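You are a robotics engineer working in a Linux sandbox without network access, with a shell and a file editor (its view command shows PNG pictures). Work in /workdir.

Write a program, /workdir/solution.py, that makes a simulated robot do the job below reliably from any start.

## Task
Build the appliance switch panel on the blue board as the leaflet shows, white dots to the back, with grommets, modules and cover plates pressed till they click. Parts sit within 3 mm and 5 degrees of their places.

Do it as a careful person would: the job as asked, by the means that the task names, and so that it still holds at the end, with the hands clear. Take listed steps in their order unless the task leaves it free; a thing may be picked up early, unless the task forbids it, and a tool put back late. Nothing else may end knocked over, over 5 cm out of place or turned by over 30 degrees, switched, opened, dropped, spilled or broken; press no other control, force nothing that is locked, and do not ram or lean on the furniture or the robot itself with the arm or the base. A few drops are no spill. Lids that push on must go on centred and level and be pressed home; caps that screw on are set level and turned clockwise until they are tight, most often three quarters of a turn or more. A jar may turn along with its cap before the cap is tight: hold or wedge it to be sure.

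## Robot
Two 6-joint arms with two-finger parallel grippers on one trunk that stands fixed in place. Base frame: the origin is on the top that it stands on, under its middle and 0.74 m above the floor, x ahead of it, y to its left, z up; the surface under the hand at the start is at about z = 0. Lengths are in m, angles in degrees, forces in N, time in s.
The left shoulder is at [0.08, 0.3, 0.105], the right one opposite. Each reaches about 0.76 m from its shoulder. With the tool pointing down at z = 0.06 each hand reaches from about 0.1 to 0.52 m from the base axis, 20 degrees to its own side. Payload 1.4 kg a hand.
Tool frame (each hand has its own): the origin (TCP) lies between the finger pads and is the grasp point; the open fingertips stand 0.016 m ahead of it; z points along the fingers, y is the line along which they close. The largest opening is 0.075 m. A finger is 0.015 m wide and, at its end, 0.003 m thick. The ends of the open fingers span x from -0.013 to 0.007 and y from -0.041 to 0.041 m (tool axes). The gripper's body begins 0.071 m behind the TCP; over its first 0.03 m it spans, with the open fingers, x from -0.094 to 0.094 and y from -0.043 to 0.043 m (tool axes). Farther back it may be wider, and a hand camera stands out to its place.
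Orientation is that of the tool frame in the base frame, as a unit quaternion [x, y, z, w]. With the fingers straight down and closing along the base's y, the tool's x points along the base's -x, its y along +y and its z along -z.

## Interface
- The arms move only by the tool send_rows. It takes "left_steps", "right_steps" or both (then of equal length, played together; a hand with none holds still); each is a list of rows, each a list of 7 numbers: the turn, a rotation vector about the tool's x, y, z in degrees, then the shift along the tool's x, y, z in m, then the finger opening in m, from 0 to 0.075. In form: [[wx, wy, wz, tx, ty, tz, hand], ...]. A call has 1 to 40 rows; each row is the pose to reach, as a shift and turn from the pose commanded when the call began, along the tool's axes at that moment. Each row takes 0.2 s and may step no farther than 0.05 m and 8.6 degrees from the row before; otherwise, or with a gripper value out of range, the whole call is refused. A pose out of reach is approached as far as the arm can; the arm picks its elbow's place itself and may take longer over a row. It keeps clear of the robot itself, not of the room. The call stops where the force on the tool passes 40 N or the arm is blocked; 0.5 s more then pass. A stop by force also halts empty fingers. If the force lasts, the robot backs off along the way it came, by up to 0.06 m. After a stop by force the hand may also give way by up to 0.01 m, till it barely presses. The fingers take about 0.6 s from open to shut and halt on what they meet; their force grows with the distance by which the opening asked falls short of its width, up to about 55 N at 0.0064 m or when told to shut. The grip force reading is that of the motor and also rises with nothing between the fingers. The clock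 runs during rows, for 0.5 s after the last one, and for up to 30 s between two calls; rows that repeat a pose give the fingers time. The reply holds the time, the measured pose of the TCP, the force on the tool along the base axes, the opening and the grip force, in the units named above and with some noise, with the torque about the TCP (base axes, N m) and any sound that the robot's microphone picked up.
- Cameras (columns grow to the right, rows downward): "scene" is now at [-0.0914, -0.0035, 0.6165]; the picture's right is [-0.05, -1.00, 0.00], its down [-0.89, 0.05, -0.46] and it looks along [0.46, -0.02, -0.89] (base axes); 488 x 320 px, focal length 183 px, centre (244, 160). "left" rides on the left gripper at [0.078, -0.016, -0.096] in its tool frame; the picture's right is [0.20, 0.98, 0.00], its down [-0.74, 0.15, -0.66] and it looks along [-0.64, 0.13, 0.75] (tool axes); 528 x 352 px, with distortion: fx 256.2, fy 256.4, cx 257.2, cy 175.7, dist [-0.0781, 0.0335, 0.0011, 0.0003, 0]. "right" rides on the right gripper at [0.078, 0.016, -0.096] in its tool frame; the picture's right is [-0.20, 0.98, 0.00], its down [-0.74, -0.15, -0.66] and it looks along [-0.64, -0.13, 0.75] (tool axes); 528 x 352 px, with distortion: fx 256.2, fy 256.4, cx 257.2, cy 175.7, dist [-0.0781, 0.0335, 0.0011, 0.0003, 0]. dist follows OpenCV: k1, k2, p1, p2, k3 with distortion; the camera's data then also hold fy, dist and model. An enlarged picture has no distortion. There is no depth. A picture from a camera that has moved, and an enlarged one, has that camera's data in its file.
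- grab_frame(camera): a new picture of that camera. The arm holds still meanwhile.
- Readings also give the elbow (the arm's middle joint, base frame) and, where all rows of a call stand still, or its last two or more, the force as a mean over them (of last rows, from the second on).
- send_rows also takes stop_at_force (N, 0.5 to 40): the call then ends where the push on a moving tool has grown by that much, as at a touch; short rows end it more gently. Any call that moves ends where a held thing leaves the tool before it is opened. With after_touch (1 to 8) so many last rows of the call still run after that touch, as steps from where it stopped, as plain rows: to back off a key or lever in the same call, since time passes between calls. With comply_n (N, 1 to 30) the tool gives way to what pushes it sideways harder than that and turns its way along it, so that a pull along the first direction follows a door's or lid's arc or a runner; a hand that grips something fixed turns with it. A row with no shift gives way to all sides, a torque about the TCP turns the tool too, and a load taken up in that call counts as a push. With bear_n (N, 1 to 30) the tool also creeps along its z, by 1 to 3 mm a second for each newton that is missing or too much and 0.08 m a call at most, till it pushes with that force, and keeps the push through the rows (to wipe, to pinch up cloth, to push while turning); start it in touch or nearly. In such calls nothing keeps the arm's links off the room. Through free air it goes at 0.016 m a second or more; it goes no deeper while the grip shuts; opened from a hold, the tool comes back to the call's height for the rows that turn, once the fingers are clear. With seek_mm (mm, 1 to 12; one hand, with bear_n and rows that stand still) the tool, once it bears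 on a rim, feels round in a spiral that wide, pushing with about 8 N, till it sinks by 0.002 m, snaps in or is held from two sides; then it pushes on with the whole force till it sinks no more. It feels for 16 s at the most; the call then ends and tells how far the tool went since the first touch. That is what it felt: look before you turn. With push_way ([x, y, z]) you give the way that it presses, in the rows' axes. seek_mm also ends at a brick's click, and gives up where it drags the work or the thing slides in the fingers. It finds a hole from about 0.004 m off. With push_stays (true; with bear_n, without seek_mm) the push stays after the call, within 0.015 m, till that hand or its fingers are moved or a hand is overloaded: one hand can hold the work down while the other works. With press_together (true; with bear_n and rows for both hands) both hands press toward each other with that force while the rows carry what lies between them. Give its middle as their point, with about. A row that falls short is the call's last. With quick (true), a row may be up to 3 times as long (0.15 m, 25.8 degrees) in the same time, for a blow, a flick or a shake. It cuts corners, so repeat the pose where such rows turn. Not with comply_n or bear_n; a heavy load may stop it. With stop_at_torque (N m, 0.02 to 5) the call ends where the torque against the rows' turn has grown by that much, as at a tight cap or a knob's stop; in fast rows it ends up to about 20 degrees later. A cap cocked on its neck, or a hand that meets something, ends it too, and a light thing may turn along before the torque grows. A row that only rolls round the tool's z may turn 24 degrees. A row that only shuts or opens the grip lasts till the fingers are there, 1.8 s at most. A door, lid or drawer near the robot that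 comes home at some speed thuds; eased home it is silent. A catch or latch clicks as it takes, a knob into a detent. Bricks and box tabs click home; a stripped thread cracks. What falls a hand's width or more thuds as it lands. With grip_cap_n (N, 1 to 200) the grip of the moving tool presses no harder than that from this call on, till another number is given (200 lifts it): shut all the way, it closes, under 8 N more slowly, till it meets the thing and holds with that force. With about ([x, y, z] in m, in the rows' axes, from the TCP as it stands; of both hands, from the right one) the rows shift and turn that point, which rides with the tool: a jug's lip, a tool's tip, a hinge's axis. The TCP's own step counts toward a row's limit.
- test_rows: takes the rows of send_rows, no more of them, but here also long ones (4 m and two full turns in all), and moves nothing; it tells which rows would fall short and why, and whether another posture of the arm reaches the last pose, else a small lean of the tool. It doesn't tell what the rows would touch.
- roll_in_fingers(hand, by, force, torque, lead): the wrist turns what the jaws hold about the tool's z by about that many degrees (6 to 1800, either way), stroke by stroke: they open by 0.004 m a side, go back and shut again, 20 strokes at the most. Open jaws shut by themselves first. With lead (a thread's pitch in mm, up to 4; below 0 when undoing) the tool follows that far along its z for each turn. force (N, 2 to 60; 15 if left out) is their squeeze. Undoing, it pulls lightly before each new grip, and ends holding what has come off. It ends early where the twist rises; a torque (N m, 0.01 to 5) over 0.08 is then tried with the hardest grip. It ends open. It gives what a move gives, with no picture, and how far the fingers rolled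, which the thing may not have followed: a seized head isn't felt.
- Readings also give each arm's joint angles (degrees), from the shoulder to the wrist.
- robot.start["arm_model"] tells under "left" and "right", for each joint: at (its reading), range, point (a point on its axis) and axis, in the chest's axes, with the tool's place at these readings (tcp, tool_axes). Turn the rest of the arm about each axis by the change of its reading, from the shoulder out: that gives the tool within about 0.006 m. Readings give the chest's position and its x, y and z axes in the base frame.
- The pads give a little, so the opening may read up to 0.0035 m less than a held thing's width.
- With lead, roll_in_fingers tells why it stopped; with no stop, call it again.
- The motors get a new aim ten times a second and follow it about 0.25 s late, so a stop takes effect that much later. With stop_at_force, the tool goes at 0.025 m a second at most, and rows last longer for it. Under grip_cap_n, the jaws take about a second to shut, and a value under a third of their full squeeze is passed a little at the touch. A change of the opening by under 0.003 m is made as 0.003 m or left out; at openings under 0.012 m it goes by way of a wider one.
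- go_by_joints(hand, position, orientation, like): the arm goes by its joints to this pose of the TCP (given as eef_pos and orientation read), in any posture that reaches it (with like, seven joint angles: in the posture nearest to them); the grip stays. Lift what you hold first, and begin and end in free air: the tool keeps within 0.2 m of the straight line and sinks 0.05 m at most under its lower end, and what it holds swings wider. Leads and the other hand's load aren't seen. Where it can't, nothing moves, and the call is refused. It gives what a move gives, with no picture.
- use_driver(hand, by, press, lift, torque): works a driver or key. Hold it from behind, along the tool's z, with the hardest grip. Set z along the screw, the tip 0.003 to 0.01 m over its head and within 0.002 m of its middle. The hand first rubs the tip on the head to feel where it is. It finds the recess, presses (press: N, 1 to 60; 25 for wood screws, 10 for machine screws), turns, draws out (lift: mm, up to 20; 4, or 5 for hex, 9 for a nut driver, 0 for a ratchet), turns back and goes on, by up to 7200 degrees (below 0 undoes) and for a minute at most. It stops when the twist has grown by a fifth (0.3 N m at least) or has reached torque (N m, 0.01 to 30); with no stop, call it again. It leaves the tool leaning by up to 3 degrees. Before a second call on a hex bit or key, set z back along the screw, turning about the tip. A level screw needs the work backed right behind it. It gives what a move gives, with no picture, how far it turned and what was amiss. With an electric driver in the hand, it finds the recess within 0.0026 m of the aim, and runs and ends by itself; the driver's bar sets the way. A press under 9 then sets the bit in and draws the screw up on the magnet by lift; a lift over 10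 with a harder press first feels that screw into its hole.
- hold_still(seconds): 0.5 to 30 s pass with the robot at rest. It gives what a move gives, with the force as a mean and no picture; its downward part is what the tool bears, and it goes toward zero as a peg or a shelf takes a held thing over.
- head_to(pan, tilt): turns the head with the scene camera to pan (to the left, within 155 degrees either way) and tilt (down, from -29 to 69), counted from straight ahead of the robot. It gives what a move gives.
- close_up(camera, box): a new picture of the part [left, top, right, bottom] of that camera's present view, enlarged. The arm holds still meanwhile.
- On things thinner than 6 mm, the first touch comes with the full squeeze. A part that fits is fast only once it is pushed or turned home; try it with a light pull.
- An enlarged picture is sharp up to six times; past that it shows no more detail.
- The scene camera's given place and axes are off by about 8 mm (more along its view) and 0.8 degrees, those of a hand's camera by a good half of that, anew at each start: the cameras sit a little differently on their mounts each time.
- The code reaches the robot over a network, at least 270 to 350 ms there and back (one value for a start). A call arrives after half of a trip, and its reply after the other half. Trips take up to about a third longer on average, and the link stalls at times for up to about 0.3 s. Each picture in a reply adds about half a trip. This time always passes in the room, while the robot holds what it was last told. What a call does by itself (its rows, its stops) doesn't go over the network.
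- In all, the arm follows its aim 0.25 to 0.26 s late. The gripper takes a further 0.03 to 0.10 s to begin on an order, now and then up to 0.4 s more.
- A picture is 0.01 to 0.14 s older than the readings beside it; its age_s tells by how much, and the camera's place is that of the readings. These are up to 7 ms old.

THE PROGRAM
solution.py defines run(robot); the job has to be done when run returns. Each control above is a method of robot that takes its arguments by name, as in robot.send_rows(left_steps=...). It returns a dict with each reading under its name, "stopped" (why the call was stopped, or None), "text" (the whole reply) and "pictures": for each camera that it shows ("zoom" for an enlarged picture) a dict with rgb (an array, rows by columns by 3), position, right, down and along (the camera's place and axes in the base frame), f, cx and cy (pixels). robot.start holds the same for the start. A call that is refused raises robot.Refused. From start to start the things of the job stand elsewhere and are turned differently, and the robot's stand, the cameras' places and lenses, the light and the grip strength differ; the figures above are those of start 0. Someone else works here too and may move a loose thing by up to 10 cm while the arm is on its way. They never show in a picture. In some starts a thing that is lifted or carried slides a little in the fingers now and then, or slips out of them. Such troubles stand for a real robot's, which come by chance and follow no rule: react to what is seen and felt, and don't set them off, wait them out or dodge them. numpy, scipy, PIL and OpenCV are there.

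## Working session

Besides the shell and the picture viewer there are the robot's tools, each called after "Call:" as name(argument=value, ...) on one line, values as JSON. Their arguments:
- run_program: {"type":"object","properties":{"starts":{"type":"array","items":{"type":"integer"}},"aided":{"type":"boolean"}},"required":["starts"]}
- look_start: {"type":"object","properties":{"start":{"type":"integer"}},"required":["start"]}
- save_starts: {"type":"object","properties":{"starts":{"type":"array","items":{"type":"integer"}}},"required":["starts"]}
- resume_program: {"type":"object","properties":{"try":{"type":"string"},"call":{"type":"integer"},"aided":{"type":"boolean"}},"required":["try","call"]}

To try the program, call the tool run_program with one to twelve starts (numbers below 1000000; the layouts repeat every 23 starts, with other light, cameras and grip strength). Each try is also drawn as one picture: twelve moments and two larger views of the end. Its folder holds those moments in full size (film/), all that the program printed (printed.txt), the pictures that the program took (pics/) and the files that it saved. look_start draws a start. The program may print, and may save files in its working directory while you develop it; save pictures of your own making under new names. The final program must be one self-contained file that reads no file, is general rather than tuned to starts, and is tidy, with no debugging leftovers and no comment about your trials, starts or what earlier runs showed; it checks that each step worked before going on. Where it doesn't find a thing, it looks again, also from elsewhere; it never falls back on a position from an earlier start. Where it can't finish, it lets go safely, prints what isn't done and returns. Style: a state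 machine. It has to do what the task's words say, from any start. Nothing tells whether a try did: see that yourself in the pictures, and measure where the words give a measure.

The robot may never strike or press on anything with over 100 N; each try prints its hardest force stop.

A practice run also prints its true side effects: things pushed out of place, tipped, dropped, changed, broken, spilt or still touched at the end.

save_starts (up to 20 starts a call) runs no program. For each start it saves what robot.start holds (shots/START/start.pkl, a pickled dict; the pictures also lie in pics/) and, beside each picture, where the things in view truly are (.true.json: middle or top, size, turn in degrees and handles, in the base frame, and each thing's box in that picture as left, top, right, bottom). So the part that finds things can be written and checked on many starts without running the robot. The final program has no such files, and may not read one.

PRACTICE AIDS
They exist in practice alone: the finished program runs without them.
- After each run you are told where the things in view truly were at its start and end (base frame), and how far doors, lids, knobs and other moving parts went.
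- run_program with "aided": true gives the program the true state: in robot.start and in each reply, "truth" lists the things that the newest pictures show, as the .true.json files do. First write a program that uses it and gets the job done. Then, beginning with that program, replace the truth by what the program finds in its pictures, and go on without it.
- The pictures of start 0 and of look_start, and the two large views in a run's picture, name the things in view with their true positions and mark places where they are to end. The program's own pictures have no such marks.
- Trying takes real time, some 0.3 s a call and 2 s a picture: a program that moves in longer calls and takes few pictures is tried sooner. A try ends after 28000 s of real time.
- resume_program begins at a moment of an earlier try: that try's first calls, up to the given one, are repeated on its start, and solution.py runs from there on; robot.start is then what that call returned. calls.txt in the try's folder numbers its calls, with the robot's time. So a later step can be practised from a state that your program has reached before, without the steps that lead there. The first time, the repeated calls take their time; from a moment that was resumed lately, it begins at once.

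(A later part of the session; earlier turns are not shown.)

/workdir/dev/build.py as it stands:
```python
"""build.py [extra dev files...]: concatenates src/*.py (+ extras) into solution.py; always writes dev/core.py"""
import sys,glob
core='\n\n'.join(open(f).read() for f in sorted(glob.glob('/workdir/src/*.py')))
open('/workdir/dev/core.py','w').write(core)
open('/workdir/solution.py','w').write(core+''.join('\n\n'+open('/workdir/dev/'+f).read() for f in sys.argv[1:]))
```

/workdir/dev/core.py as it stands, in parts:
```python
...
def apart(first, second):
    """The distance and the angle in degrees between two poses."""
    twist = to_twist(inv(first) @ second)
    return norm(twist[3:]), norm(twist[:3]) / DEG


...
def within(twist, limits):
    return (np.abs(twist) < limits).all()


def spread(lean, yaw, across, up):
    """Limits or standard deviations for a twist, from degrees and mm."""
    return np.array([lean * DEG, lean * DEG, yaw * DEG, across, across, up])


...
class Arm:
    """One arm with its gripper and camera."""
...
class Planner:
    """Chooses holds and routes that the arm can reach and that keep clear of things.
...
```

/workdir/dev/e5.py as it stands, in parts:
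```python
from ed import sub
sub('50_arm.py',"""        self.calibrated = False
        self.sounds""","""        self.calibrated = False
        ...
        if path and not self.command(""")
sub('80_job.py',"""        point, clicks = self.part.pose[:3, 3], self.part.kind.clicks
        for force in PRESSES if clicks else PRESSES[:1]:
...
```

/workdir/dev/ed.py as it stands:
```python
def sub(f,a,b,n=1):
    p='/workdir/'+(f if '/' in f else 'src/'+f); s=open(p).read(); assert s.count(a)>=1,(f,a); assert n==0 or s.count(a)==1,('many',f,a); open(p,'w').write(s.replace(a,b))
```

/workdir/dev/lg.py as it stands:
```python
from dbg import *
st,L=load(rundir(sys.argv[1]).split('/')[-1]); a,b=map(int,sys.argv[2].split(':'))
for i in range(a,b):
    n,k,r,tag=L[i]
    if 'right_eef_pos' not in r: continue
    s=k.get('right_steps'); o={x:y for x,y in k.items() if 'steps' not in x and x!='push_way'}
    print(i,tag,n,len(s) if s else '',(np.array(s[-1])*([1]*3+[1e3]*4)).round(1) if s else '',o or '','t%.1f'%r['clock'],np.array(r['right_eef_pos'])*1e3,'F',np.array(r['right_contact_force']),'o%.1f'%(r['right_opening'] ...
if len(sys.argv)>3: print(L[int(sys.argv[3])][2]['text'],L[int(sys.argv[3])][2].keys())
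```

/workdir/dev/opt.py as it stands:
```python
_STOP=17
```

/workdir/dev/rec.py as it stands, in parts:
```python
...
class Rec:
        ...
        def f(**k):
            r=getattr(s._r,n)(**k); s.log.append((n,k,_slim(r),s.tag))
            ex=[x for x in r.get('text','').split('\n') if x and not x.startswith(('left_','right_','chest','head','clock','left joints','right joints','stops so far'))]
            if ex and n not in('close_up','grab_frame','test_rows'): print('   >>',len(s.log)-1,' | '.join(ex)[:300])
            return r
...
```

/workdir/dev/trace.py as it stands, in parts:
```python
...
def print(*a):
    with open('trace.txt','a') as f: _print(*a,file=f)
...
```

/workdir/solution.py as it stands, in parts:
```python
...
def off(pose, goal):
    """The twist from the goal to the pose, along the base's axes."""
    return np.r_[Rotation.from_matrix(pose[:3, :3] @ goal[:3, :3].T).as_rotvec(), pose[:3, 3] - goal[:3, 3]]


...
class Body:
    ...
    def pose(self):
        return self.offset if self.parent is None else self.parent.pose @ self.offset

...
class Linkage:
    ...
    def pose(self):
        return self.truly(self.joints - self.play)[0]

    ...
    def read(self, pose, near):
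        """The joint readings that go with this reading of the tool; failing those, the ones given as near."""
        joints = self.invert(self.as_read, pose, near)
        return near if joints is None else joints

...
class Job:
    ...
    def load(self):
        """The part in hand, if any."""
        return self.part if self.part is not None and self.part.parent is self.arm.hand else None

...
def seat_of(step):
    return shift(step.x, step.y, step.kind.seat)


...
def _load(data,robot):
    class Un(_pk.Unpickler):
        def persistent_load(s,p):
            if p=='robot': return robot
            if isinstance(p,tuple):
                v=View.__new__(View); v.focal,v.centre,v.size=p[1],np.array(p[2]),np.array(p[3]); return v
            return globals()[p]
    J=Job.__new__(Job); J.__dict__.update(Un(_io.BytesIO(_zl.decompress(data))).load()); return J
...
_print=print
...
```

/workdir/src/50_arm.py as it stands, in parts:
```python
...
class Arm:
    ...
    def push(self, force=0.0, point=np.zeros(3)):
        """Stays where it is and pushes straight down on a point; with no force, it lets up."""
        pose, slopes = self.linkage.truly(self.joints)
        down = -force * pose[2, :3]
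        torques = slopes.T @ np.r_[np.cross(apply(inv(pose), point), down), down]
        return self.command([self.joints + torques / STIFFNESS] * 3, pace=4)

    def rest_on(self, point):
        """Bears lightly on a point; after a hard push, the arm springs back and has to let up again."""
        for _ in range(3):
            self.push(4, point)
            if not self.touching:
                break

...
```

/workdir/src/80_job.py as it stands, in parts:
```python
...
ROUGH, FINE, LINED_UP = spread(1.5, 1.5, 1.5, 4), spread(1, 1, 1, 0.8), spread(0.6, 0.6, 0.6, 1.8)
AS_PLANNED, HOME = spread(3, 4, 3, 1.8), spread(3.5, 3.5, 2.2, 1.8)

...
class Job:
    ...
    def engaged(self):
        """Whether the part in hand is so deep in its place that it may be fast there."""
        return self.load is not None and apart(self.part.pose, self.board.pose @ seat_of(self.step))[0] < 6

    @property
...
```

Call:
run_program(starts=[233,236,239])

```text
start 233: the program crashed; ended at 8 s after 2 calls; force stops 0; side effects: none; picture: runs/057_start233/film.png
truly, at the start (base frame, m): blue mounting board middle [0.339, -0.136, 0.033], turned -88.0 degrees; grid yoke middle [0.104, -0.018, 0.004], turned -108.0 degrees; grid yoke middle [0.264, 0.082, 0.004], turned -86.0 degrees; black fuse carrier middle [0.175, -0.161, 0.011], turned -104.0 degrees; red fuse carrier middle [0.217, -0.317, 0.011], turned -113.0 degrees; brass cover plate middle [0.398, 0.078, 0.008], turned -86.0 degrees; cable grommet middle [0.404, -0.278, 0.008], turned -113.0 degrees; brass cover plate middle [0.488, 0.093, 0.008], turned -85.0 degrees; red switch module middle [0.477, -0.339, 0.019], turned -65.0 degrees; green switch module middle [0.322, -0.271, 0.019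], turned -96.0 degrees; blue switch module middle [0.501, -0.414, 0.019], turned -61.0 degrees; yellow switch module middle [0.319, -0.392, 0.019], turned -114.0 degrees; grey blank module middle [0.391, -0.325, 0.018], turned -88.0 degrees; white fuse module middle [0.298, -0.321, 0.018], turned -75.0 degrees; white fuse module middle [0.406, -0.377, 0.018], turned -109.0 degrees; white fuse module middle [0.335, -0.442, 0.018], turned -89.0 degrees
truly, at the end (base frame, m): blue mounting board middle [0.339, -0.136, 0.033], turned -88.0 degrees; grid yoke middle [0.104, -0.018, 0.004], turned -108.0 degrees; grid yoke middle [0.264, 0.082, 0.004], turned -86.0 degrees; brown fuse carrier middle [0.235, -0.387, 0.011], turned -55.0 degrees; black fuse carrier middle [0.175, -0.161, 0.011], turned -104.0 degrees; red fuse carrier middle [0.217, -0.317, 0.011], turned -113.0 degrees; cable grommet middle [0.293, -0.498, 0.008], turned -77.0 degrees; brass cover plate middle [0.398, 0.078, 0.008], turned -86.0 degrees; cable grommet middle [0.404, -0.278, 0.008], turned -113.0 degrees; brass cover plate middle [0.488, 0.093, 0.008], turned -85.0 degrees; red switch module middle [0.477, -0.339, 0.019], turned -65.0 degrees; green switch module middle [0.322, -0.271, 0.019], turned -96.0 degrees; yellow switch module middle [0.319, -0.392, 0.019], turned -114.0 degrees; grey blank module middle [0.391, -0.325, 0.018], turned -88.0 degrees; white fuse module middle [0.298, -0.321, 0.018], turned -75.0 degrees; white fuse module middle [0.406, -0.377, 0.018], turned -109.0 degrees
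Traceback (most recent call last):
  File "solution.py", line 2292, in run
    _trace(J,robot); J.run(state); _print('fitted',len(J.fitted),'calls',len(robot.log))
                     ~~~~~^^^^^^^
  File "solution.py", line 1833, in run
    state = getattr(self, state.name.lower())()
  File "solution.py", line 2269, in w
    if n in('choose','recover','search'): robot.chk[len(robot.log),n]=_dump(J)
                                                                      ~~~~~^^^
  File "solution.py", line 2242, in _dump
    P(b).dump({k:v for k,v in J.__dict__.items() if not callable(v) or k=='robot'})
    ~~~~~~~~~^^^^^^^^^^^^^^^^^^^^^^^^^^^^^^^^^^^^^^^^^^^^^^^^^^^^^^^^^^^^^^^^^^^^^^
AttributeError: Can't get local object '_meddle.<locals>.note'

start 236: the program crashed; ended at 8 s after 2 calls; force stops 0; side effects: none; picture: runs/057_start236/film.png
truly, at the start (base frame, m): blue mounting board middle [0.35, -0.135, 0.033], turned -98.0 degrees; grid yoke middle [0.132, -0.037, 0.004], turned -92.0 degrees; grid yoke middle [0.251, 0.099, 0.004], turned -75.0 degrees; black fuse carrier middle [0.148, -0.177, 0.011], turned -105.0 degrees; red fuse carrier middle [0.235, -0.285, 0.011], turned -115.0 degrees; brass cover plate middle [0.392, 0.122, 0.008], turned -95.0 degrees; cable grommet middle [0.504, -0.255, 0.008], turned -102.0 degrees; brass cover plate middle [0.478, 0.117, 0.008], turned -93.0 degrees; red switch module middle [0.431, -0.339, 0.019], turned -81.0 degrees; green switch module middle [0.315, -0.296, 0.019], turned -93.0 degrees; blue switch module middle [0.478, -0.446, 0.019], turned -65.0 degrees; yellow switch module middle [0.306, -0.408, 0.019], turned -85.0 degrees; grey blank module middle [0.404, -0.292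, 0.018], turned -87.0 degrees; white fuse module middle [0.305, -0.35, 0.018], turned -102.0 degrees; white fuse module middle [0.388, -0.432, 0.018], turned -100.0 degrees; white fuse module middle [0.401, -0.483, 0.018], turned -95.0 degrees
truly, at the end (base frame, m): blue mounting board middle [0.35, -0.135, 0.033], turned -98.0 degrees; grid yoke middle [0.132, -0.037, 0.004], turned -92.0 degrees; grid yoke middle [0.251, 0.099, 0.004], turned -75.0 degrees; black fuse carrier middle [0.148, -0.177, 0.011], turned -105.0 degrees; red fuse carrier middle [0.235, -0.285, 0.011], turned -115.0 degrees; cable grommet middle [0.204, -0.355, 0.008], turned -117.0 degrees; brass cover plate middle [0.392, 0.122, 0.008], turned -95.0 degrees; cable grommet middle [0.504, -0.255, 0.008], turned -102.0 degrees; brass cover plate middle [0.478, 0.117, 0.008], turned -93.0 degrees; red switch module middle [0.431, -0.339, 0.019], turned -81.0 degrees; green switch module middle [0.315, -0.296, 0.019], turned -93.0 degrees; blue switch module middle [0.478, -0.446, 0.019], turned -65.0 degrees; yellow switch module middle [0.306, -0.408, 0.019], turned -85.0 degrees; grey blank module middle [0.404, -0.292, 0.018], turned -87.0 degrees; white fuse module middle [0.305, -0.35, 0.018], turned -102.0 degrees; white fuse module middle [0.388, -0.432, 0.018], turned -100.0 degrees
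Traceback (most recent call last):
  File "solution.py", line 2292, in run
    _trace(J,robot); J.run(state); _print('fitted',len(J.fitted),'calls',len(robot.log))
                     ~~~~~^^^^^^^
  File "solution.py", line 1833, in run
    state = getattr(self, state.name.lower())()
  File "solution.py", line 2269, in w
    if n in('choose','recover','search'): robot.chk[len(robot.log),n]=_dump(J)
                                                                      ~~~~~^^^
  File "solution.py", line 2242, in _dump
    P(b).dump({k:v for k,v in J.__dict__.items() if not callable(v) or k=='robot'})
    ~~~~~~~~~^^^^^^^^^^^^^^^^^^^^^^^^^^^^^^^^^^^^^^^^^^^^^^^^^^^^^^^^^^^^^^^^^^^^^^
AttributeError: Can't get local object '_meddle.<locals>.note'

start 239: the program crashed; ended at 8 s after 2 calls; force stops 0; side effects: none; picture: runs/057_start239/film.png
truly, at the start (base frame, m): blue mounting board middle [0.284, -0.142, 0.033], turned -85.0 degrees; grid yoke middle [0.171, 0.079, 0.004], turned -108.0 degrees; grid yoke middle [0.281, 0.106, 0.004], turned -93.0 degrees; black fuse carrier middle [0.24, -0.283, 0.011], turned -85.0 degrees; cable grommet middle [0.192, -0.487, 0.008], turned -92.0 degrees; brass cover plate middle [0.406, 0.1, 0.008], turned -97.0 degrees; cable grommet middle [0.433, -0.15, 0.008], turned -90.0 degrees; brass cover plate middle [0.537, 0.079, 0.008], turned -92.0 degrees; red switch module middle [0.419, -0.334, 0.019], turned -73.0 degrees; green switch module middle [0.445, -0.196, 0.019], turned -101.0 degrees; blue switch module middle [0.334, -0.504, 0.019], turned -85.0 degrees; yellow switch module middle [0.318, -0.4, 0.019], turned -95.0 degrees; grey blank module middle [0.379, -0.284, 0.018],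 turned -89.0 degrees; white fuse module middle [0.305, -0.323, 0.018], turned -93.0 degrees; white fuse module middle [0.399, -0.415, 0.018], turned -96.0 degrees; white fuse module middle [0.29, -0.445, 0.018], turned -87.0 degrees
truly, at the end (base frame, m): blue mounting board middle [0.284, -0.142, 0.033], turned -85.0 degrees; grid yoke middle [0.171, 0.079, 0.004], turned -108.0 degrees; grid yoke middle [0.281, 0.106, 0.004], turned -93.0 degrees; brown fuse carrier middle [0.171, -0.354, 0.011], turned -98.0 degrees; black fuse carrier middle [0.24, -0.283, 0.011], turned -85.0 degrees; red fuse carrier middle [0.264, -0.396, 0.011], turned -103.0 degrees; cable grommet middle [0.192, -0.487, 0.008], turned -92.0 degrees; brass cover plate middle [0.406, 0.1, 0.008], turned -97.0 degrees; cable grommet middle [0.433, -0.15, 0.008], turned -90.0 degrees; brass cover plate middle [0.537, 0.079, 0.008], turned -92.0 degrees; red switch module middle [0.419, -0.334, 0.019], turned -73.0 degrees; green switch module middle [0.445, -0.196, 0.019], turned -101.0 degrees; blue switch module middle [0.334, -0.504, 0.019], turned -85.0 degrees; yellow switch module middle [0.318, -0.4, 0.019], turned -95.0 degrees; grey blank module middle [0.379, -0.284, 0.018], turned -89.0 degrees; white fuse module middle [0.305, -0.323, 0.018], turned -93.0 degrees
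Traceback (most recent call last):
  File "solution.py", line 2292, in run
    _trace(J,robot); J.run(state); _print('fitted',len(J.fitted),'calls',len(robot.log))
                     ~~~~~^^^^^^^
  File "solution.py", line 1833, in run
    state = getattr(self, state.name.lower())()
  File "solution.py", line 2269, in w
    if n in('choose','recover','search'): robot.chk[len(robot.log),n]=_dump(J)
                                                                      ~~~~~^^^
  File "solution.py", line 2242, in _dump
    P(b).dump({k:v for k,v in J.__dict__.items() if not callable(v) or k=='robot'})
    ~~~~~~~~~^^^^^^^^^^^^^^^^^^^^^^^^^^^^^^^^^^^^^^^^^^^^^^^^^^^^^^^^^^^^^^^^^^^^^^
AttributeError: Can't get local object '_meddle.<locals>.note'
```

```bash
cd /workdir/dev; export OMP_NUM_THREADS=1; cat > late.py <<'E'
_STOP=6
def _meddle(J,robot):
    held=[]
    def note(a,reply,f=Arm.note):
        f(a,reply); n=len(J.fitted)
        if n in(0,1,4,5) and robot.tag=='press' and a.sounds[-1:]==['snap']: a.sounds.pop(); held[:]=[n]; print('HIDDEN snap')
        if robot.tag=='draw_out' and held==[n] and n!=5: a.sounds.append('snap'); held.clear(); print('LATE snap')
    Arm.note=note
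E
python3 build.py rec.py opt.py trace.py late.py
```

```text
(no output)
```

Call:
run_program(starts=[233,239])

```text
start 233: the program ran to its end; ended at 1323 s after 932 calls; force stops 12, the hardest at 43 N; side effects: none; picture: runs/058_start233/film.png
truly, at the start (base frame, m): blue mounting board middle [0.339, -0.136, 0.033], turned -88.0 degrees; grid yoke middle [0.104, -0.018, 0.004], turned -108.0 degrees; grid yoke middle [0.264, 0.082, 0.004], turned -86.0 degrees; black fuse carrier middle [0.175, -0.161, 0.011], turned -104.0 degrees; red fuse carrier middle [0.217, -0.317, 0.011], turned -113.0 degrees; brass cover plate middle [0.398, 0.078, 0.008], turned -86.0 degrees; cable grommet middle [0.404, -0.278, 0.008], turned -113.0 degrees; brass cover plate middle [0.488, 0.093, 0.008], turned -85.0 degrees; red switch module middle [0.477, -0.339, 0.019], turned -65.0 degrees; green switch module middle [0.322, -0.271, 0.019], turned -96.0 degrees; blue switch module middle [0.501, -0.414, 0.019], turned -61.0 degrees; yellow switch module middle [0.319, -0.392, 0.019], turned -114.0 degrees; grey blank module middle [0.391, -0.325, 0.018], turned -88.0 degrees; white fuse module middle [0.298, -0.321, 0.018], turned -75.0 degrees; white fuse module middle [0.406, -0.377, 0.018], turned -109.0 degrees; white fuse module middle [0.335, -0.442, 0.018], turned -89.0 degrees
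truly, at the end (base frame, m): blue mounting board middle [0.341, -0.141, 0.033], turned -88.0 degrees; grid yoke middle [0.381, -0.14, 0.06], turned -88.0 degrees; grid yoke middle [0.3, -0.141, 0.06], turned -88.0 degrees; brown fuse carrier middle [0.235, -0.387, 0.011], turned -55.0 degrees; black fuse carrier middle [0.175, -0.161, 0.011], turned -104.0 degrees; red fuse carrier middle [0.217, -0.317, 0.011], turned -113.0 degrees; brass cover plate middle [0.398, 0.078, 0.008], turned -86.0 degrees; brass cover plate middle [0.488, 0.093, 0.008], turned -85.0 degrees; red switch module middle [0.38, -0.098, 0.063], turned -89.0 degrees; green switch module middle [0.38, -0.126, 0.063], turned -88.0 degrees; blue switch module middle [0.501, -0.414, 0.019], turned -61.0 degrees; yellow switch module middle [0.319, -0.392, 0.019], turned -114.0 degrees; grey blank module middle [0.391, -0.325, 0.018], turned -88.0 degrees; white fuse module middle [0.298, -0.321, 0.018], turned -75.0 degrees; white fuse module middle [0.406, -0.377, 0.018], turned -109.0 degrees; white fuse module middle [0.335, -0.442, 0.018], turned -89.0 degrees
fitted 5 calls 932

start 239: the program ran to its end; ended at 1278 s after 805 calls; force stops 10, the hardest at 44 N; side effects: grid board is still touched; picture: runs/058_start239/film.png
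truly, at the start (base frame, m): blue mounting board middle [0.284, -0.142, 0.033], turned -85.0 degrees; grid yoke middle [0.171, 0.079, 0.004], turned -108.0 degrees; grid yoke middle [0.281, 0.106, 0.004], turned -93.0 degrees; black fuse carrier middle [0.24, -0.283, 0.011], turned -85.0 degrees; cable grommet middle [0.192, -0.487, 0.008], turned -92.0 degrees; brass cover plate middle [0.406, 0.1, 0.008], turned -97.0 degrees; cable grommet middle [0.433, -0.15, 0.008], turned -90.0 degrees; brass cover plate middle [0.537, 0.079, 0.008], turned -92.0 degrees; red switch module middle [0.419, -0.334, 0.019], turned -73.0 degrees; green switch module middle [0.445, -0.196, 0.019], turned -101.0 degrees; blue switch module middle [0.334, -0.504, 0.019], turned -85.0 degrees; yellow switch module middle [0.318, -0.4, 0.019], turned -95.0 degrees; grey blank module middle [0.379, -0.284, 0.018], turned -89.0 degrees; white fuse module middle [0.305, -0.323, 0.018], turned -93.0 degrees; white fuse module middle [0.399, -0.415, 0.018], turned -96.0 degrees; white fuse module middle [0.29, -0.445, 0.018], turned -87.0 degrees
truly, at the end (base frame, m): blue mounting board middle [0.166, -0.132, 0.063], turned 173.0 degrees; grid yoke middle [0.166, -0.167, 0.095], turned 172.0 degrees; grid yoke middle [0.175, -0.088, 0.082], turned 173.0 degrees; brown fuse carrier middle [0.171, -0.354, 0.011], turned -98.0 degrees; black fuse carrier middle [0.24, -0.283, 0.011], turned -85.0 degrees; red fuse carrier middle [0.264, -0.396, 0.011], turned -103.0 degrees; cable grommet middle [0.16, -0.172, 0.062], turned -97.0 degrees; brass cover plate middle [0.406, 0.1, 0.008], turned -97.0 degrees; cable grommet middle [0.169, -0.094, 0.049], turned -122.0 degrees; brass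 cover plate middle [0.537, 0.079, 0.008], turned -92.0 degrees; red switch module middle [0.208, -0.172, 0.092], turned 173.0 degrees; green switch module middle [0.181, -0.168, 0.097], turned 173.0 degrees; blue switch module middle [0.334, -0.504, 0.019], turned -85.0 degrees; yellow switch module middle [0.318, -0.4, 0.019], turned -95.0 degrees; grey blank module middle [0.379, -0.284, 0.018], turned -89.0 degrees; white fuse module middle [0.305, -0.323, 0.018], turned -93.0 degrees
fitted 5 calls 805
```

```bash
cd /workdir/dev; for s in 233 239; do echo == $s; grep -v "^     [0-9]\|missing \[\]" /workdir/runs/058_start$s/trace.txt | sed 's/stopped in row.*limit at/STOP/; s/(the readings.*//; s/ in hand.*//' | awk '/HIDDEN/{p=1} p' | cut -c1-70 | sed 's/ t[0-9]*\]/]/' | tr '\n' '|' | cut -c1-7000; echo; done
```

```text
== 233
HIDDEN snap|   >> 121 STOP 40 N |PRESS: the black grommet does not click|[125] recover |[126] draw_out |LATE snap|[136] release F [8]|[140] check |[140] choose |[140] approach black grommet at [ 397. -273.    0.] side 0 lean 0|[152] grasp |[155] carry open 23.9|[159] align |[164] insert |[171] press |   >> 176 heard: snap|HIDDEN snap|   >> 181 STOP 42 N |PRESS: the black grommet does not click|[185] recover |[186] draw_out |LATE snap|[196] release F [7]|[200] check |[200] choose |[291] approach steel yoke at [ 94. -16.  -0.] side -90 lean 0 REL|[301] grasp |[305] carry open 14.5|[309] set_down |[320] search |[320] choose |[322] approach steel yoke at [180.  64.   0.] side 0 lean 0|[332] grasp |[336] carry open 49.5|[340] align |[344] insert |[350] press |[352] release F [5]|[356] check |[357] choose |[357] approach steel yoke at [255.  86.   0.] side 0 lean 0|[369] grasp |[372] carry open 49.5|[376] align |[384] insert |[390] press |[392]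 release F [4]|[395] check |[396] choose |[396] approach red switch at [ 470. -335.   -0.] side 180 lean 0|[406] grasp |[409] carry open 35.0|[413] align |[422] insert |[434] press |   >> 440 heard: snap|HIDDEN snap|   >> 443 STOP 40 N |PRESS: the red switch does not click|[447] recover |[448] draw_out |LATE snap|[458] release F [8]|[463] check |[463] choose |[463] approach green switch at [ 315. -268.   -0.] side 0 lean 0|[475] grasp |[478] carry open 35.2|[482] align |[488] insert |[500] press |   >> 505 heard: snap|HIDDEN snap|   >> 510 STOP 42 N |PRESS: the green switch does not click|[514] recover |[515] draw_out |[524] release F [6]|[529] check |CHECK: the green switch is not home|[529] recover |[530] search |[536] choose |[536] approach green switch at [ 369. -116.   44.] side 0 lean 0|[544] grasp |GRASP: the green switch does not come up|[546] recover |[547] draw_out |[551] press |   >> 561 STOP 41 N |PRESS: the green switch does not click|[565] recover |[566] draw_out |[578] release F [8]|   >> 578 STOP 40 N |[582] check |CHECK: the green switch is not home|[582] recover |[583] search |[589] choose |[589] approach green switch at [ 370. -115.   44.] side 180 lean |[599] grasp |GRASP: the green switch does not come up|[601] recover |[602] draw_out |[607] press |   >> 616 STOP 40 N |PRESS: the green switch does not click|[620] recover |[621] draw_out |[636] release F [8]|[641] check |CHECK: the green switch is not home|[641] recover |[642] search |[648] choose |[648] approach green switch at [ 370. -116.   44.] side 180 lean |[656] grasp |GRASP: the green switch does not come up|[659] recover |[660] draw_out |[663] press |   >> 673 STOP 41 N |PRESS: the green switch does not click|[677] recover |[678] draw_out |[688] release F [6]|[693] check |CHECK: the green switch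 is not home|[693] recover |[694] search |[700] choose |[700] approach green switch at [ 369. -119.   44.] side 0 lean 0|[712] grasp |GRASP: the green switch does not come up|[714] recover |[715] draw_out |[719] press |   >> 729 STOP 42 N |PRESS: the green switch does not click|[733] recover |[734] draw_out |[748] release F [8]|[752] check |CHECK: the green switch is not home|[752] recover |[753] search |[759] choose |[759] approach green switch at [ 370. -118.   44.] side 180 lean|[769] grasp |GRASP: the green switch does not come up|[771] recover |[772] draw_out |[778] press |   >> 788 STOP 40 N |PRESS: the green switch does not click|[792] recover |[793] draw_out |[804] release F [5]|[808] check |CHECK: the green switch is not home|[808] recover |[809] search |[815] choose |[815] approach green switch at [ 371. -119.   44.] side 0 lean 0|[827] grasp |GRASP: the green switch does not come up|[829] recover |[830] draw_out |[839] press |   >> 849 STOP 43 N |PRESS: the green switch does not click|[853] recover |[854] draw_out |[866] release F [9]|[871] check |CHECK: the green switch is not home|[871] recover |[872] search |[878] choose |[878] approach green switch at [ 372. -118.   44.] side 180 lean|[892] grasp |GRASP: the green switch does not come up|[895] recover |[896] draw_out |[900] press |   >> 909 STOP 40 N |PRESS: the green switch does not click|[913] recover |[914] draw_out |[924] release F [5]|[929] check |CHECK: the green switch is not home|[929] recover |[929] give_up |[929] let_go |[929] finish |Not done: the green switch in the back box.|Not done: the blue switch in the back box.|Not done: the yellow switch in the back box.|Not done: the grey blank in the front box.|Not done: the white fuse in the front box.|Not done: the white fuse in the front box.|Not done: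 the white fuse in the front box.|Not done: the brown carrier in the front box.|Not done: the black carrier in the front box.|Not done: the red carrier in the front box.|Not done: the brass cover in the back box.|Not done: the brass cover in the front box.|

== 239
HIDDEN snap|   >> 121 STOP 44 N |PRESS: the black grommet does not click|[125] recover |[126] draw_out |LATE snap|[134] release F [6]|[138] check |[138] choose |[138] approach black grommet at [ 422. -153.   -0.] side 29 lean |[147] grasp |[151] carry open 25.3|[155] align |[160] insert |[164] press |   >> 169 heard: snap|HIDDEN snap|   >> 174 STOP 41 N |PRESS: the black grommet does not click|[178] recover |[179] draw_out |LATE snap|[187] release F [8]|[191] check |[191] choose |[193] approach steel yoke at [159.  77.   0.] side 0 lean 0|[209] grasp |[212] carry open 49.4|[216] align |[220] insert |[225] press |[227] release F [4]|[230] check |[231] choose |[231] approach steel yoke at [269. 106.  -0.] side 0 lean 6|[242] grasp |[246] carry open 49.4|[250] align |[255] insert |[260] press |[262] release F [6]|[265] check |[266] choose |[266] approach red switch at [ 407. -335.    0.] side 0 lean 0|[280] grasp |[283] carry open 35.2|[287] align |[294] insert |[304] press |   >> 309 heard: snap|HIDDEN snap|   >> 314 STOP 43 N |PRESS: the red switch does not click|[318] recover |[319] draw_out |LATE snap|[329] release F [10]|[333] check |[333] choose |[333] approach green switch at [ 434. -197.   -0.] side 0 lean 0|[349] grasp |[352] carry open 35.2|[356] align |[372] insert |[378] press |   >> 381 heard: snap|HIDDEN snap|   >> 388 STOP 42 N |PRESS: the green switch does not click|[392] recover |[393] draw_out |[404] release F [9]|[408] check |CHECK: the green switch is not home|[408] recover |[409] search |[415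] choose |[415] approach green switch at [ 310. -126.   44.] side 0 lean 0|[423] grasp |GRASP: the green switch does not come up|[425] recover |[426] draw_out |[430] press |   >> 440 STOP 41 N |PRESS: the green switch does not click|[444] recover |[445] draw_out |[456] release F [8]|[460] check |CHECK: the green switch is not home|[460] recover |[461] search |[467] choose |[467] approach green switch at [ 310. -126.   44.] side 180 lean |[475] grasp |GRASP: the green switch does not come up|[477] recover |[478] draw_out |[482] press |   >> 492 STOP 41 N |PRESS: the green switch does not click|[496] recover |[497] draw_out |[508] release F [8]|   >> 509 right hand out of reach, approached as far as the arm can: r|[514] check |CHECK: the green switch is not home|[514] recover |[515] search |   missing ['grey blank']|[526] choose |[526] approach green switch at [ 310. -125.   44.] side 180 lean |[540] grasp |GRASP: the green switch does not come up|[542] recover |[543] draw_out |[547] press |   >> 556 STOP 40 N |PRESS: the green switch does not click|[560] recover |[561] draw_out |[574] release F [8]|[579] check |CHECK: the green switch is not home|[579] recover |[580] search |[595] choose |[595] approach green switch at [ 309. -128.   44.] side 0 lean 0|[603] grasp |GRASP: the green switch does not come up|[605] recover |[606] draw_out |[610] press |   >> 620 STOP 42 N |PRESS: the green switch does not click|[624] recover |[625] draw_out |[637] release F [9]|[641] check |CHECK: the green switch is not home|[641] recover |[642] search |[652] choose |[652] approach green switch at [ 309. -127.   43.] side 0 lean 6|[661] grasp |GRASP: the green switch does not come up|[663] recover |[664] draw_out |[667] press |   >> 677 STOP 41 N |PRESS: the green switch does not click|[681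] recover |[682] draw_out |[693] release F [8]|[698] check |CHECK: the green switch is not home|[698] recover |[699] search |[706] choose |[706] approach green switch at [ 309. -128.   44.] side 0 lean 0|[714] grasp |GRASP: the green switch does not come up|[717] recover |[718] draw_out |[722] press |   >> 732 STOP 41 N |PRESS: the green switch does not click|[736] recover |[737] search |[737] choose |[737] carry open 35.0|[741] align |ALIGN: the slate board is not where it was|[743] recover |[744] search |   >> 750 the right upper arm leant on something, up to 19 N | heard: |SEARCH: stopped in row 19 (right hand): the held thing left the tool; |[751] recover |RECOVER: the green switch has slipped out|[752] search |   missing ['slate board']|[803] choose |CHOOSE: the board is not to be found|[803] recover |[803] give_up |[803] let_go |[803] finish |Not done: the green switch in the back box.|Not done: the blue switch in the back box.|Not done: the yellow switch in the back box.|Not done: the grey blank in the front box.|Not done: the white fuse in the front box.|Not done: the white fuse in the front box.|Not done: the white fuse in the front box.|Not done: the brown carrier in the front box.|Not done: the black carrier in the front box.|Not done: the red carrier in the front box.|Not done: the brass cover in the back box.|Not done: the brass cover in the front box.|
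```

```bash
cd /workdir/dev; export OMP_NUM_THREADS=1; python3 lg.py 058:239 712:740 | cut -c1-150; echo;  python3 lg.py 058:233 559:582 | cut -c1-150; echo; python3 lg.py 058:233 119:140 | cut -c1-150; python3 - <<'E'
import sys; sys.argv=['x']
exec(open('/workdir/solution.py').read())
import pickle,glob
for s in(233,239):
  C=pickle.load(open(f'/workdir/runs/058_start{s}/chk.pkl','rb'))
  for k in C:
    if k[1]=='recover':
        J=_load(C[k],None)
        if J.load is not None: print(s,k,(off(J.part.pose,J.board.pose@seat_of(J.step))*_U).round(1))
E
```

```text
712 approach send_rows 5 [-0.1  0.3 -0.1  0.9  2.3 24.2 42.6]  t1119.3 [ 320.2 -123.    87.4] F [1.  0.3 0.4] o42.6 g 0.1 
714 grasp send_rows 5 [-0.  0.  0.  0.  0. -0.  0.]  t1122.2 [ 319.9 -122.8   87. ] F [0.3 0.  0.7] o35.2 g 54.7 
715 grasp send_rows 3 [ -0.    0.    0.    0.1  -0.4 -10.    0. ]  t1123.7 [ 318.8 -123.8   87.8] F [-1.6 -1.6 -5.8] o35.2 g 54.4 
716 grasp send_rows 3 [ 0.2 -0.1  0.1 -0.4 -1.4 -9.2  0. ]  t1125.2 [ 321.5 -120.8   89.2] F [ -1.7  -1.1 -12.3] o35.2 g 54.0 
717 recover send_rows 6 [-0.8  0.1  0.2 -1.8 -0.2 15.1  0. ]  t1127.3 [ 322.7 -119.1   87.5] F [-0.4  0.  -0.8] o35.2 g 53.6 
718 draw_out send_rows 3 [-0. -0.  0.  0. -0. -3.  0.]  t1128.8 [ 322.4 -119.3   87.6] F [-0.5  0.5 -2.3] o35.2 g 53.9 
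719 draw_out send_rows 3 [ 0.1 -0.1 -0.  -0.2 -0.3 -2.9  0. ]  t1130.2 [ 322.2 -119.8   87.8] F [-1.8 -0.3 -4.9] o35.2 g 53.8 
720 draw_out send_rows 3 [ 0.2 -0.2  0.  -0.5 -0.6 -2.7  0. ]  t1131.7 [ 322.8 -119.1   88.1] F [-1.7 -0.4 -8.7] o35.2 g 53.9 
721 draw_out send_rows 7 [-1.1  0.2  0.8 -1.4  1.7 16.5  0. ]  t1134.1 [ 323.  -117.7   86.9] F [-0.8 -0.7  3.5] o35.2 g 53.6 
722 press send_rows 4 [-0.5 -0.  -0.  -1.5  0.9  4.6  0. ]  t1135.8 [ 322.9 -117.4   86.5] F [-1.6 -0.7  4.3] o35.2 g 54.4 
723 press send_rows 4 [-1.1  0.1 -0.  -0.6  2.3  7.1  0. ]  t1137.5 [ 322.6 -116.9   86.3] F [1.  1.1 8.6] o35.2 g 54.3 
724 press send_rows 4 [-1.1  0.   0.  -0.8  2.5  6.9  0. ]  t1139.2 [ 322.3 -116.4   85.9] F [ 1.7  0.1 11.8] o35.2 g 53.8 
725 press send_rows 4 [-1.1  0.1  0.  -0.7  2.5  7.1  0. ]  t1140.9 [ 322.4 -116.2   85.3] F [ 1.3  0.4 15.5] o35.2 g 53.9 
726 press send_rows 4 [-1.   0.1  0.  -0.3  2.   7.3  0. ]  t1142.6 [ 322.3 -116.2   84.8] F [ 1.1  1.2 18.9] o35.2 g 54.2 
727 press send_rows 4 [-1.2  0.1  0.  -0.   2.1  7.1  0. ]  t1144.3 [ 321.9 -116.    84.3] F [ 0.7  1.4 22.6] o35.2 g 54.3 
728 press send_rows 4 [-1.1  0.1  0.   0.1  2.9  7.2  0. ]  t1146.1 [ 320.7 -116.5   82.5] F [ 0.8 -0.1 25.1] o35.2 g 53.9 
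729 press send_rows 5 [-1.4  0.2 -0.1  0.7  3.4  8.3  0. ]  t1148.0 [ 320.6 -116.7   80.1] F [ 0.7  2.  27.5] o35.2 g 54.2 
730 press send_rows 4 [-0.9  0.2  0.   0.1  1.   7.2  0. ]  t1149.7 [ 320.2 -116.5   79. ] F [ 1.7  1.7 32.3] o35.0 g 53.5 
731 press send_rows 5 [-1.4  0.1  0.1 -0.   3.   9.3  0. ]  t1151.5 [ 320.  -116.5   77.8] F [-0.3  1.4 35.4] o35.0 g 53.6 
732 press send_rows 5 [-1.6  0.1  0.3  1.1  3.9 10.9  0. ]  t1152.8 [ 322.3 -117.4   86.7] F [-0.6  0.3  4.5] o35.0 g 53.6 stopped in row 3 (right han
733 press send_rows 4 [-1.1  0.1 -0.  -0.4  2.4  6.8  0. ]  t1154.5 [ 322.3 -116.3   86.1] F [-1.1 -0.5  7.6] o35.0 g 53.9 
734 press send_rows 3 [-0.1 -0.4  0.  -1.1 -0.   0.6  0. ]  t1156.0 [ 322.2 -116.1   86.1] F [0.3 0.3 7.9] o35.0 g 53.6 
735 press send_rows 3 [-0.  -0.  -0.  -0.2  0.1  0.   0. ]  t1157.5 [ 322.2 -116.1   86.1] F [0.2 0.1 7.5] o35.0 g 54.3 
736 recover send_rows 4 [ 1.1 -0.1  0.   0.4 -2.3 -6.8  0. ]  t1159.2 [ 322.4 -116.5   86.5] F [-1.4 -0.5  4. ] o35.0 g 54.1 
738 carry send_rows 4 [  0.1   0.1  -0.1   0.2  -2.  -64.4   0. ]  t1161.6 [ 330.5 -105.6  118.2] F [ -0.5  -1.5 -14.3] o35.0 g 54.0 
739 carry send_rows 3 [ 0.   0.3 -0.8  7.2  1.7 16.6  0. ]  t1163.1 [ 327.6 -110.   101.5] F [  3.1   3.5 -11.3] o35.0 g 54.4 

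559 press send_rows 5 [-1.3  0.2  0.   1.7  1.9  9.7  0. ]  t716.8 [ 377.3 -111.2   76.9] F [ 0.8  0.8 32.6] o35.0 g 59.9 
560 press send_rows 5 [-1.6 -0.  -0.1 -1.5  2.9 11.4  0. ]  t718.6 [ 377.1 -110.8   76.2] F [-0.5  0.6 36.1] o35.0 g 60.1 
561 press send_rows 6 [-1.9 -0.2  0.  -0.4  3.  12.7  0. ]  t719.8 [ 379.9 -112.7   85.9] F [0.8 1.  5.5] o35.0 g 60.0 stopped in row 2 (right hand): 
562 press send_rows 5 [-1.3  0.  -0.  -0.8  2.5  8.4  0. ]  t721.5 [ 379.5 -111.9   85.4] F [2.8 1.5 8.4] o35.0 g 60.1 
563 press send_rows 3 [ 0.  -0.3  0.  -0.8  0.4  0.5  0. ]  t722.9 [ 379.6 -111.9   85.2] F [1.3 0.9 8.8] o35.0 g 59.8 
564 press send_rows 3 [ 0.  -0.  -0.   0.  -0.1  0.2  0. ]  t724.4 [ 379.6 -111.9   85.2] F [1.  0.5 8.4] o35.0 g 59.7 
565 recover send_rows 5 [ 1.3 -0.   0.   0.7 -2.4 -8.4  0. ]  t726.1 [ 379.7 -112.4   85.8] F [-1.7 -1.5  3.3] o35.0 g 59.7 
566 draw_out send_rows 3 [-0.   0.   0.  -0.  -0.1 -3.   0. ]  t727.6 [ 379.5 -112.2   85.9] F [-1.2 -1.8  1.5] o35.0 g 60.0 
567 draw_out send_rows 3 [ 0.2 -0.2 -0.1 -0.1 -0.1 -2.9  0. ]  t729.1 [ 380.3 -112.6   86.2] F [ 1.1 -0.1  3.5] o35.0 g 59.4 
568 draw_out send_rows 3 [ 0.1  0.1 -0.   0.1  0.4 -2.6  0. ]  t730.5 [ 379.5 -112.3   86.3] F [ 0.4 -1.1 -0.5] o35.0 g 60.2 
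569 draw_out send_rows 3 [ 0.2 -0.1 -0.1 -0.3 -0.  -2.5  0. ]  t731.9 [ 379.1 -112.1   86.6] F [-0.5 -1.4  0.9] o35.0 g 61.0 
570 draw_out send_rows 3 [ 0.2 -0.1 -0.1 -0.4 -0.2 -2.2  0. ]  t733.3 [ 379.3 -111.8   86.8] F [ 1.3  0.2 -0.5] o35.0 g 59.8 
571 draw_out send_rows 3 [ 0.2 -0.2 -0.  -0.4  0.1 -2.   0. ]  t734.7 [ 379.1 -111.9   86.7] F [ 1.1 -1.8 -0.6] o35.0 g 59.9 
572 draw_out send_rows 3 [ 0.3 -0.1  0.  -0.3 -0.2 -2.1  0. ]  t736.2 [ 379.4 -111.9   87. ] F [1.  0.4 0. ] o35.0 g 60.1 
573 draw_out send_rows 3 [ 0.2 -0.1  0.1 -0.1  0.  -4.8  0. ]  t737.6 [ 378.7 -112.2   87.1] F [-1.5 -2.9 -3.7] o35.0 g 60.4 
574 draw_out send_rows 3 [ 0.3 -0.3 -0.  -0.7 -0.5 -4.7  0. ]  t739.0 [ 378.6 -112.2   87.4] F [-2.1 -2.2 -7. ] o35.0 g 60.1 
575 draw_out send_rows 11 [-3.5  1.3  0.1  1.8  4.6 32.7  0. ]  t742.0 [ 379.4 -111.3   85.6] F [2.8 2.  8. ] o35.0 g 60.3 
576 draw_out send_rows 3 [ 0.3 -0.2  0.1 -0.8 -0.8  1.8  0. ]  t743.4 [ 379.5 -111.5   85.3] F [-0.2  0.3  6.9] o35.0 g 60.1 
577 draw_out send_rows 3 [-0.2 -0.  -0.   0.2 -0.1  0.3  0. ]  t744.8 [ 379.5 -111.5   85.3] F [-0.7 -0.7  6.7] o35.0 g 59.8 
578 release send_rows 5 [ 0. -0. -0.  0.  0.  0. 40.]  t745.9 [ 380.2 -112.3   81.5] F [-3.2 -2.1 -0.9] o44.4 g 0.2 stopped in row 2 (right hand): the
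579 release send_rows 5 [-0. -0. -0.  0.  0. -0. 40.]  t747.9 [ 379.7 -111.    81.8] F [ 0.8 -1.2  0.6] o41.4 g 7.7 
580 release send_rows 5 [-0.  -0.  -0.   0.   0.  -0.  45.4]  t749.7 [ 379.7 -111.    81.7] F [ 0.2  0.6 -0.1] o45.5 g 0.1 
581 release send_rows 5 [ -0.    0.    0.    0.   -0.3 -26.3  45.4]  t751.5 [ 379.8 -111.   106.7] F [-1.1 -1.5 -0.6] o45.5 g 0.0 

119 press send_rows 5 [-1.2 -0.  -0.   0.3  2.2  9.3  0. ]  t154.2 [ 376.6 -126.6   36.3] F [ 1.9  0.8 32. ] o24.4 g 60.1 
120 press send_rows 5 [-1.6 -0.1  0.1  1.1  5.2 10.2  0. ]  t156.0 [ 376.6 -126.    35.6] F [ 2.1 -0.2 35.9] o24.4 g 60.3 
121 press send_rows 6 [-1.9 -0.2  0.   0.3  4.9 12.1  0. ]  t157.2 [ 379.5 -126.3   45. ] F [-0.4  0.9  4.5] o24.4 g 59.9 stopped in row 3 (right hand
122 press send_rows 5 [-1.3 -0.   0.  -0.2  3.7  8.   0. ]  t159.1 [ 379.5 -125.3   44.5] F [1.8 0.6 8. ] o24.2 g 59.9 
123 press send_rows 3 [ 0.  -0.3  0.  -1.  -0.1  0.5  0. ]  t160.4 [ 379.4 -125.3   44.4] F [-0.2 -0.5  6.6] o24.2 g 60.1 
124 press send_rows 3 [-0.1 -0.1  0.   0.   0.1  0.1  0. ]  t161.8 [ 379.7 -125.7   44.3] F [0.7 1.  8.3] o24.2 g 59.8 
125 recover send_rows 5 [ 1.4  0.1 -0.   0.6 -3.8 -8.   0. ]  t163.7 [ 379.8 -125.7   44.8] F [ 1.4 -0.6  4.7] o24.2 g 59.8 
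126 draw_out send_rows 3 [-0.   0.  -0.  -0.  -0.1 -3.   0. ]  t165.1 [ 379.7 -126.2   44.8] F [-0.2 -0.6  2. ] o24.2 g 59.9 
127 draw_out send_rows 3 [-0.   0.  -0.1 -0.1 -0.4 -3.   0. ]  t166.5 [ 379.6 -126.5   44.9] F [-2.4 -0.7  0.1] o24.2 g 60.4 
128 draw_out send_rows 3 [ 0.3 -0.2 -0.1 -0.4 -0.5 -2.9  0. ]  t167.9 [ 379.2 -125.9   45.2] F [ 0.6 -0.8 -0.8] o23.9 g 60.0 
129 draw_out send_rows 3 [ 0.4 -0.2 -0.  -0.3 -0.6 -2.6  0. ]  t169.3 [ 379.3 -125.8   45.2] F [-0.2 -0.9 -0.5] o23.9 g 60.1 
130 draw_out send_rows 3 [ 0.4 -0.2  0.1 -0.2 -0.5 -2.6  0. ]  t170.7 [ 380.2 -127.1   45.7] F [ 2.8  1.2 -0.7] o23.9 g 60.4 
131 draw_out send_rows 3 [ 0.2 -0.1 -0.  -0.5 -0.2 -2.1  0. ]  t172.1 [ 379.2 -125.6   45.9] F [ 1.3 -0.5 -3.2] o23.9 g 59.9 
132 draw_out send_rows 3 [ 0.3 -0.2 -0.1 -0.3 -0.4 -1.9  0. ]  t173.5 [ 379.7 -126.3   45.9] F [ 1.5  0.4 -3.8] o23.9 g 59.5 
133 draw_out send_rows 9 [-2.9  1.1  0.2  2.8  6.9 24.3  0. ]  t176.1 [ 379.4 -125.6   44.5] F [ 0.1 -0.8  7. ] o23.9 g 59.7 
134 draw_out send_rows 3 [-0.2 -0.2 -0.3 -0.7  0.3  1.4  0. ]  t177.5 [ 379.5 -125.6   44.4] F [-0.4 -0.7  8. ] o23.9 g 59.7 
135 draw_out send_rows 3 [ 0.  -0.  -0.   0.  -0.1  0.1  0. ]  t178.9 [ 379.5 -125.5   44.4] F [ 0.1 -0.9  7.6] o23.9 g 59.7 
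136 release send_rows 5 [-0. -0. -0.  0.  0. -0. 31.]  t181.1 [ 379.9 -124.1   41.5] F [0.2 1.  4.7] o30.6 g 0.0 
137 release send_rows 9 [ -0.    0.   -0.   -1.   -1.2 -51.8  31. ]  t183.7 [ 375.1 -125.9   75.8] F [-0.4 -0.6 -0.8] o31.1 g 0.0 
138 release send_rows 6 [  3.   -1.1   0.1  -1.   -4.7 -17.7  31. ]  t185.7 [ 378.4 -124.    93.5] F [-0.7  1.   0. ] o31.1 g 0.0 
139 release send_rows 3 [ 0.4  0.6 -0.1  1.3 -2.   0.2 31. ]  t187.1 [ 379.4 -123.9   95. ] F [-1.9 -2.3 -2.4] o31.1 g 0.0 
```

```bash
cd /workdir/dev; export OMP_NUM_THREADS=1; rm -f trace.txt; python3 - <<'E'
import sys; sys.argv=['x']
exec(open('/workdir/solution.py').read())
import pickle,glob,collections
for s in(233,239):
  C=pickle.load(open(f'/workdir/runs/058_start{s}/chk.pkl','rb'))
  for k in C:
    if k[1]=='recover':
        J=_load(C[k],None)
        if J.load is not None: _print(s,k[0],(off(J.part.pose,J.board.pose@seat_of(J.step))*_U).round(1))
R=[];N=collections.Counter()
for f in sorted(glob.glob('/workdir/runs/*/log.pkl')):
    if not 34<=int(f.split('/')[-2][:3])<=50: continue
    st,L=pickle.load(open(f,'rb'))
    for i,(n,k,r,tag) in enumerate(L):
        if tag=='release' and L[i-1][3]=='press':
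            R.append((L[i-1][2]['right_contact_force'][2],1e3*(L[i-1][2]['right_eef_pos'][2]-r['right_eef_pos'][2])))
        if r.get('stopped') and 'force' in r['stopped']: N[tag]+=1
R=np.array(R); _print(len(R),np.percentile(R,[1,5,25,50,75,95,99,100],axis=0).T,(R[:,0]>6).mean(),N)
E
```

```text
233 125 [ 0.4 -0.6  0.6 -0.3  0.9 -1.1]
233 185 [ 0.4  0.   0.5 -0.7  0.7 -0.8]
233 447 [ 1.1 -1.4 -0.4 -0.4  1.9 -1. ]
233 514 [-0.1 -0.4  0.5 -0.3  1.5 -0.8]
233 546 [-0.6  0.7  0.4 -0.9 -0.7  1. ]
233 565 [-0.4  0.2  0.4  0.1  1.8 -1.1]
233 601 [-0.2  0.4  0.3 -1.3 -0.2  0.5]
233 620 [ 0.1 -0.3  0.7 -0.1  0.5 -1.2]
233 659 [-2.   0.8  0.3 -1.9 -3.9  1. ]
233 677 [-1.8  0.5  0.2 -2.  -3.6 -1.4]
233 714 [-0.1  0.2  0.3 -0.9 -0.4  1.2]
233 733 [-0.2  0.3  0.3 -0.7  1.4 -1.3]
233 771 [-0.4  0.9  0.4 -0.8 -0.5  1.1]
233 792 [-0.7  0.3  1.4  0.2 -1.  -1.3]
233 829 [-0.6  0.4  0.4 -1.2 -0.5  0.8]
233 853 [ 0.2 -0.3  0.5 -0.4  1.9 -1.1]
233 895 [-1.5  0.9  0.1 -0.6 -5.1  0.9]
233 913 [-1.2 -0.3  0.2  0.3 -4.4 -1.8]
239 125 [ 0.5 -0.   1.3 -0.9  2.2 -1.1]
239 178 [ -0.   -0.1 -29.3  -0.8   1.6  -1.3]
239 318 [ 0.  -0.4  0.2 -1.2  2.1 -0.8]
239 392 [ 0.4 -0.6  0.1 -0.6  1.4 -1.1]
239 425 [-0.4  0.3  0.  -1.8 -0.8  1. ]
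239 444 [-0.1  0.   0.1 -2.1  1.7 -0.6]
239 477 [-0.3 -0.   0.2 -1.1 -0.7  0.7]
239 496 [-0.3 -0.7  0.6 -0.4  0.2 -1.1]
239 542 [-0.2  0.   0.3 -0.7 -1.1  1. ]
239 560 [-0.2 -0.3  0.2 -0.4 -0.4 -0.7]
239 605 [-0.8  0.4  0.4 -1.3 -1.6  1.1]
239 624 [-0.4 -0.1 -0.5 -0.3  1.1 -1.2]
239 663 [-0.4  0.2  0.3 -1.1 -1.1  1.3]
239 681 [ 0.1 -0.2  0.3 -1.3  0.9 -0.7]
239 717 [-0.2  0.6  0.   0.1  2.6  2.5]
239 736 [ 0.2 -0.  -1.   2.   6.5 -0.6]
239 743 [ 1.2  0.9  0.2  6.5 13.5 20.9]
239 751 [  -5.9  -10.9  -39.3 -109.7 -140.5   87.8]
1823 [[ 1.62  2.4   3.4   4.1   4.9   6.    7.4  17.3 ]
 [-1.2  -0.8  -0.2   0.9   2.3   4.1   6.2  25.6 ]] 0.036204059243006036 Counter({'press': 6, 'grasp': 1})
```

```bash
cd /workdir/dev; export OMP_NUM_THREADS=1; python3 - <<'E'
from ed import sub
sub('80_job.py','''        return self.load is not None and apart(self.part.pose, self.board.pose @ seat_of(self.step))[0] < 6
''','''        return self.load is not None and within(off(self.part.pose, self.board.pose @ seat_of(self.step)), ENGAGED)
''')
sub('80_job.py','''AS_PLANNED, HOME = spread(3, 4, 3, 1.8), spread(3.5, 3.5, 2.2, 1.8)''','''AS_PLANNED, HOME, ENGAGED = spread(3, 4, 3, 1.8), spread(3.5, 3.5, 2.2, 1.8), spread(180, 180, 15, 6)''')
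sub('50_arm.py','''        for _ in range(3):
            self.push(4, point)''','''        for force in (4, 2, 0):
            self.push(force, point)''')
E
cat > oldroom.py <<'E'
_STOP=10
_reaches=Planner.reaches
Planner.reaches=lambda s,t,b,o,ob,room: _reaches(s,t,b,o,ob,0.2 if room==1 else room)
E
python3 build.py rec.py opt.py trace.py oldroom.py
```

```text
(no output)
```

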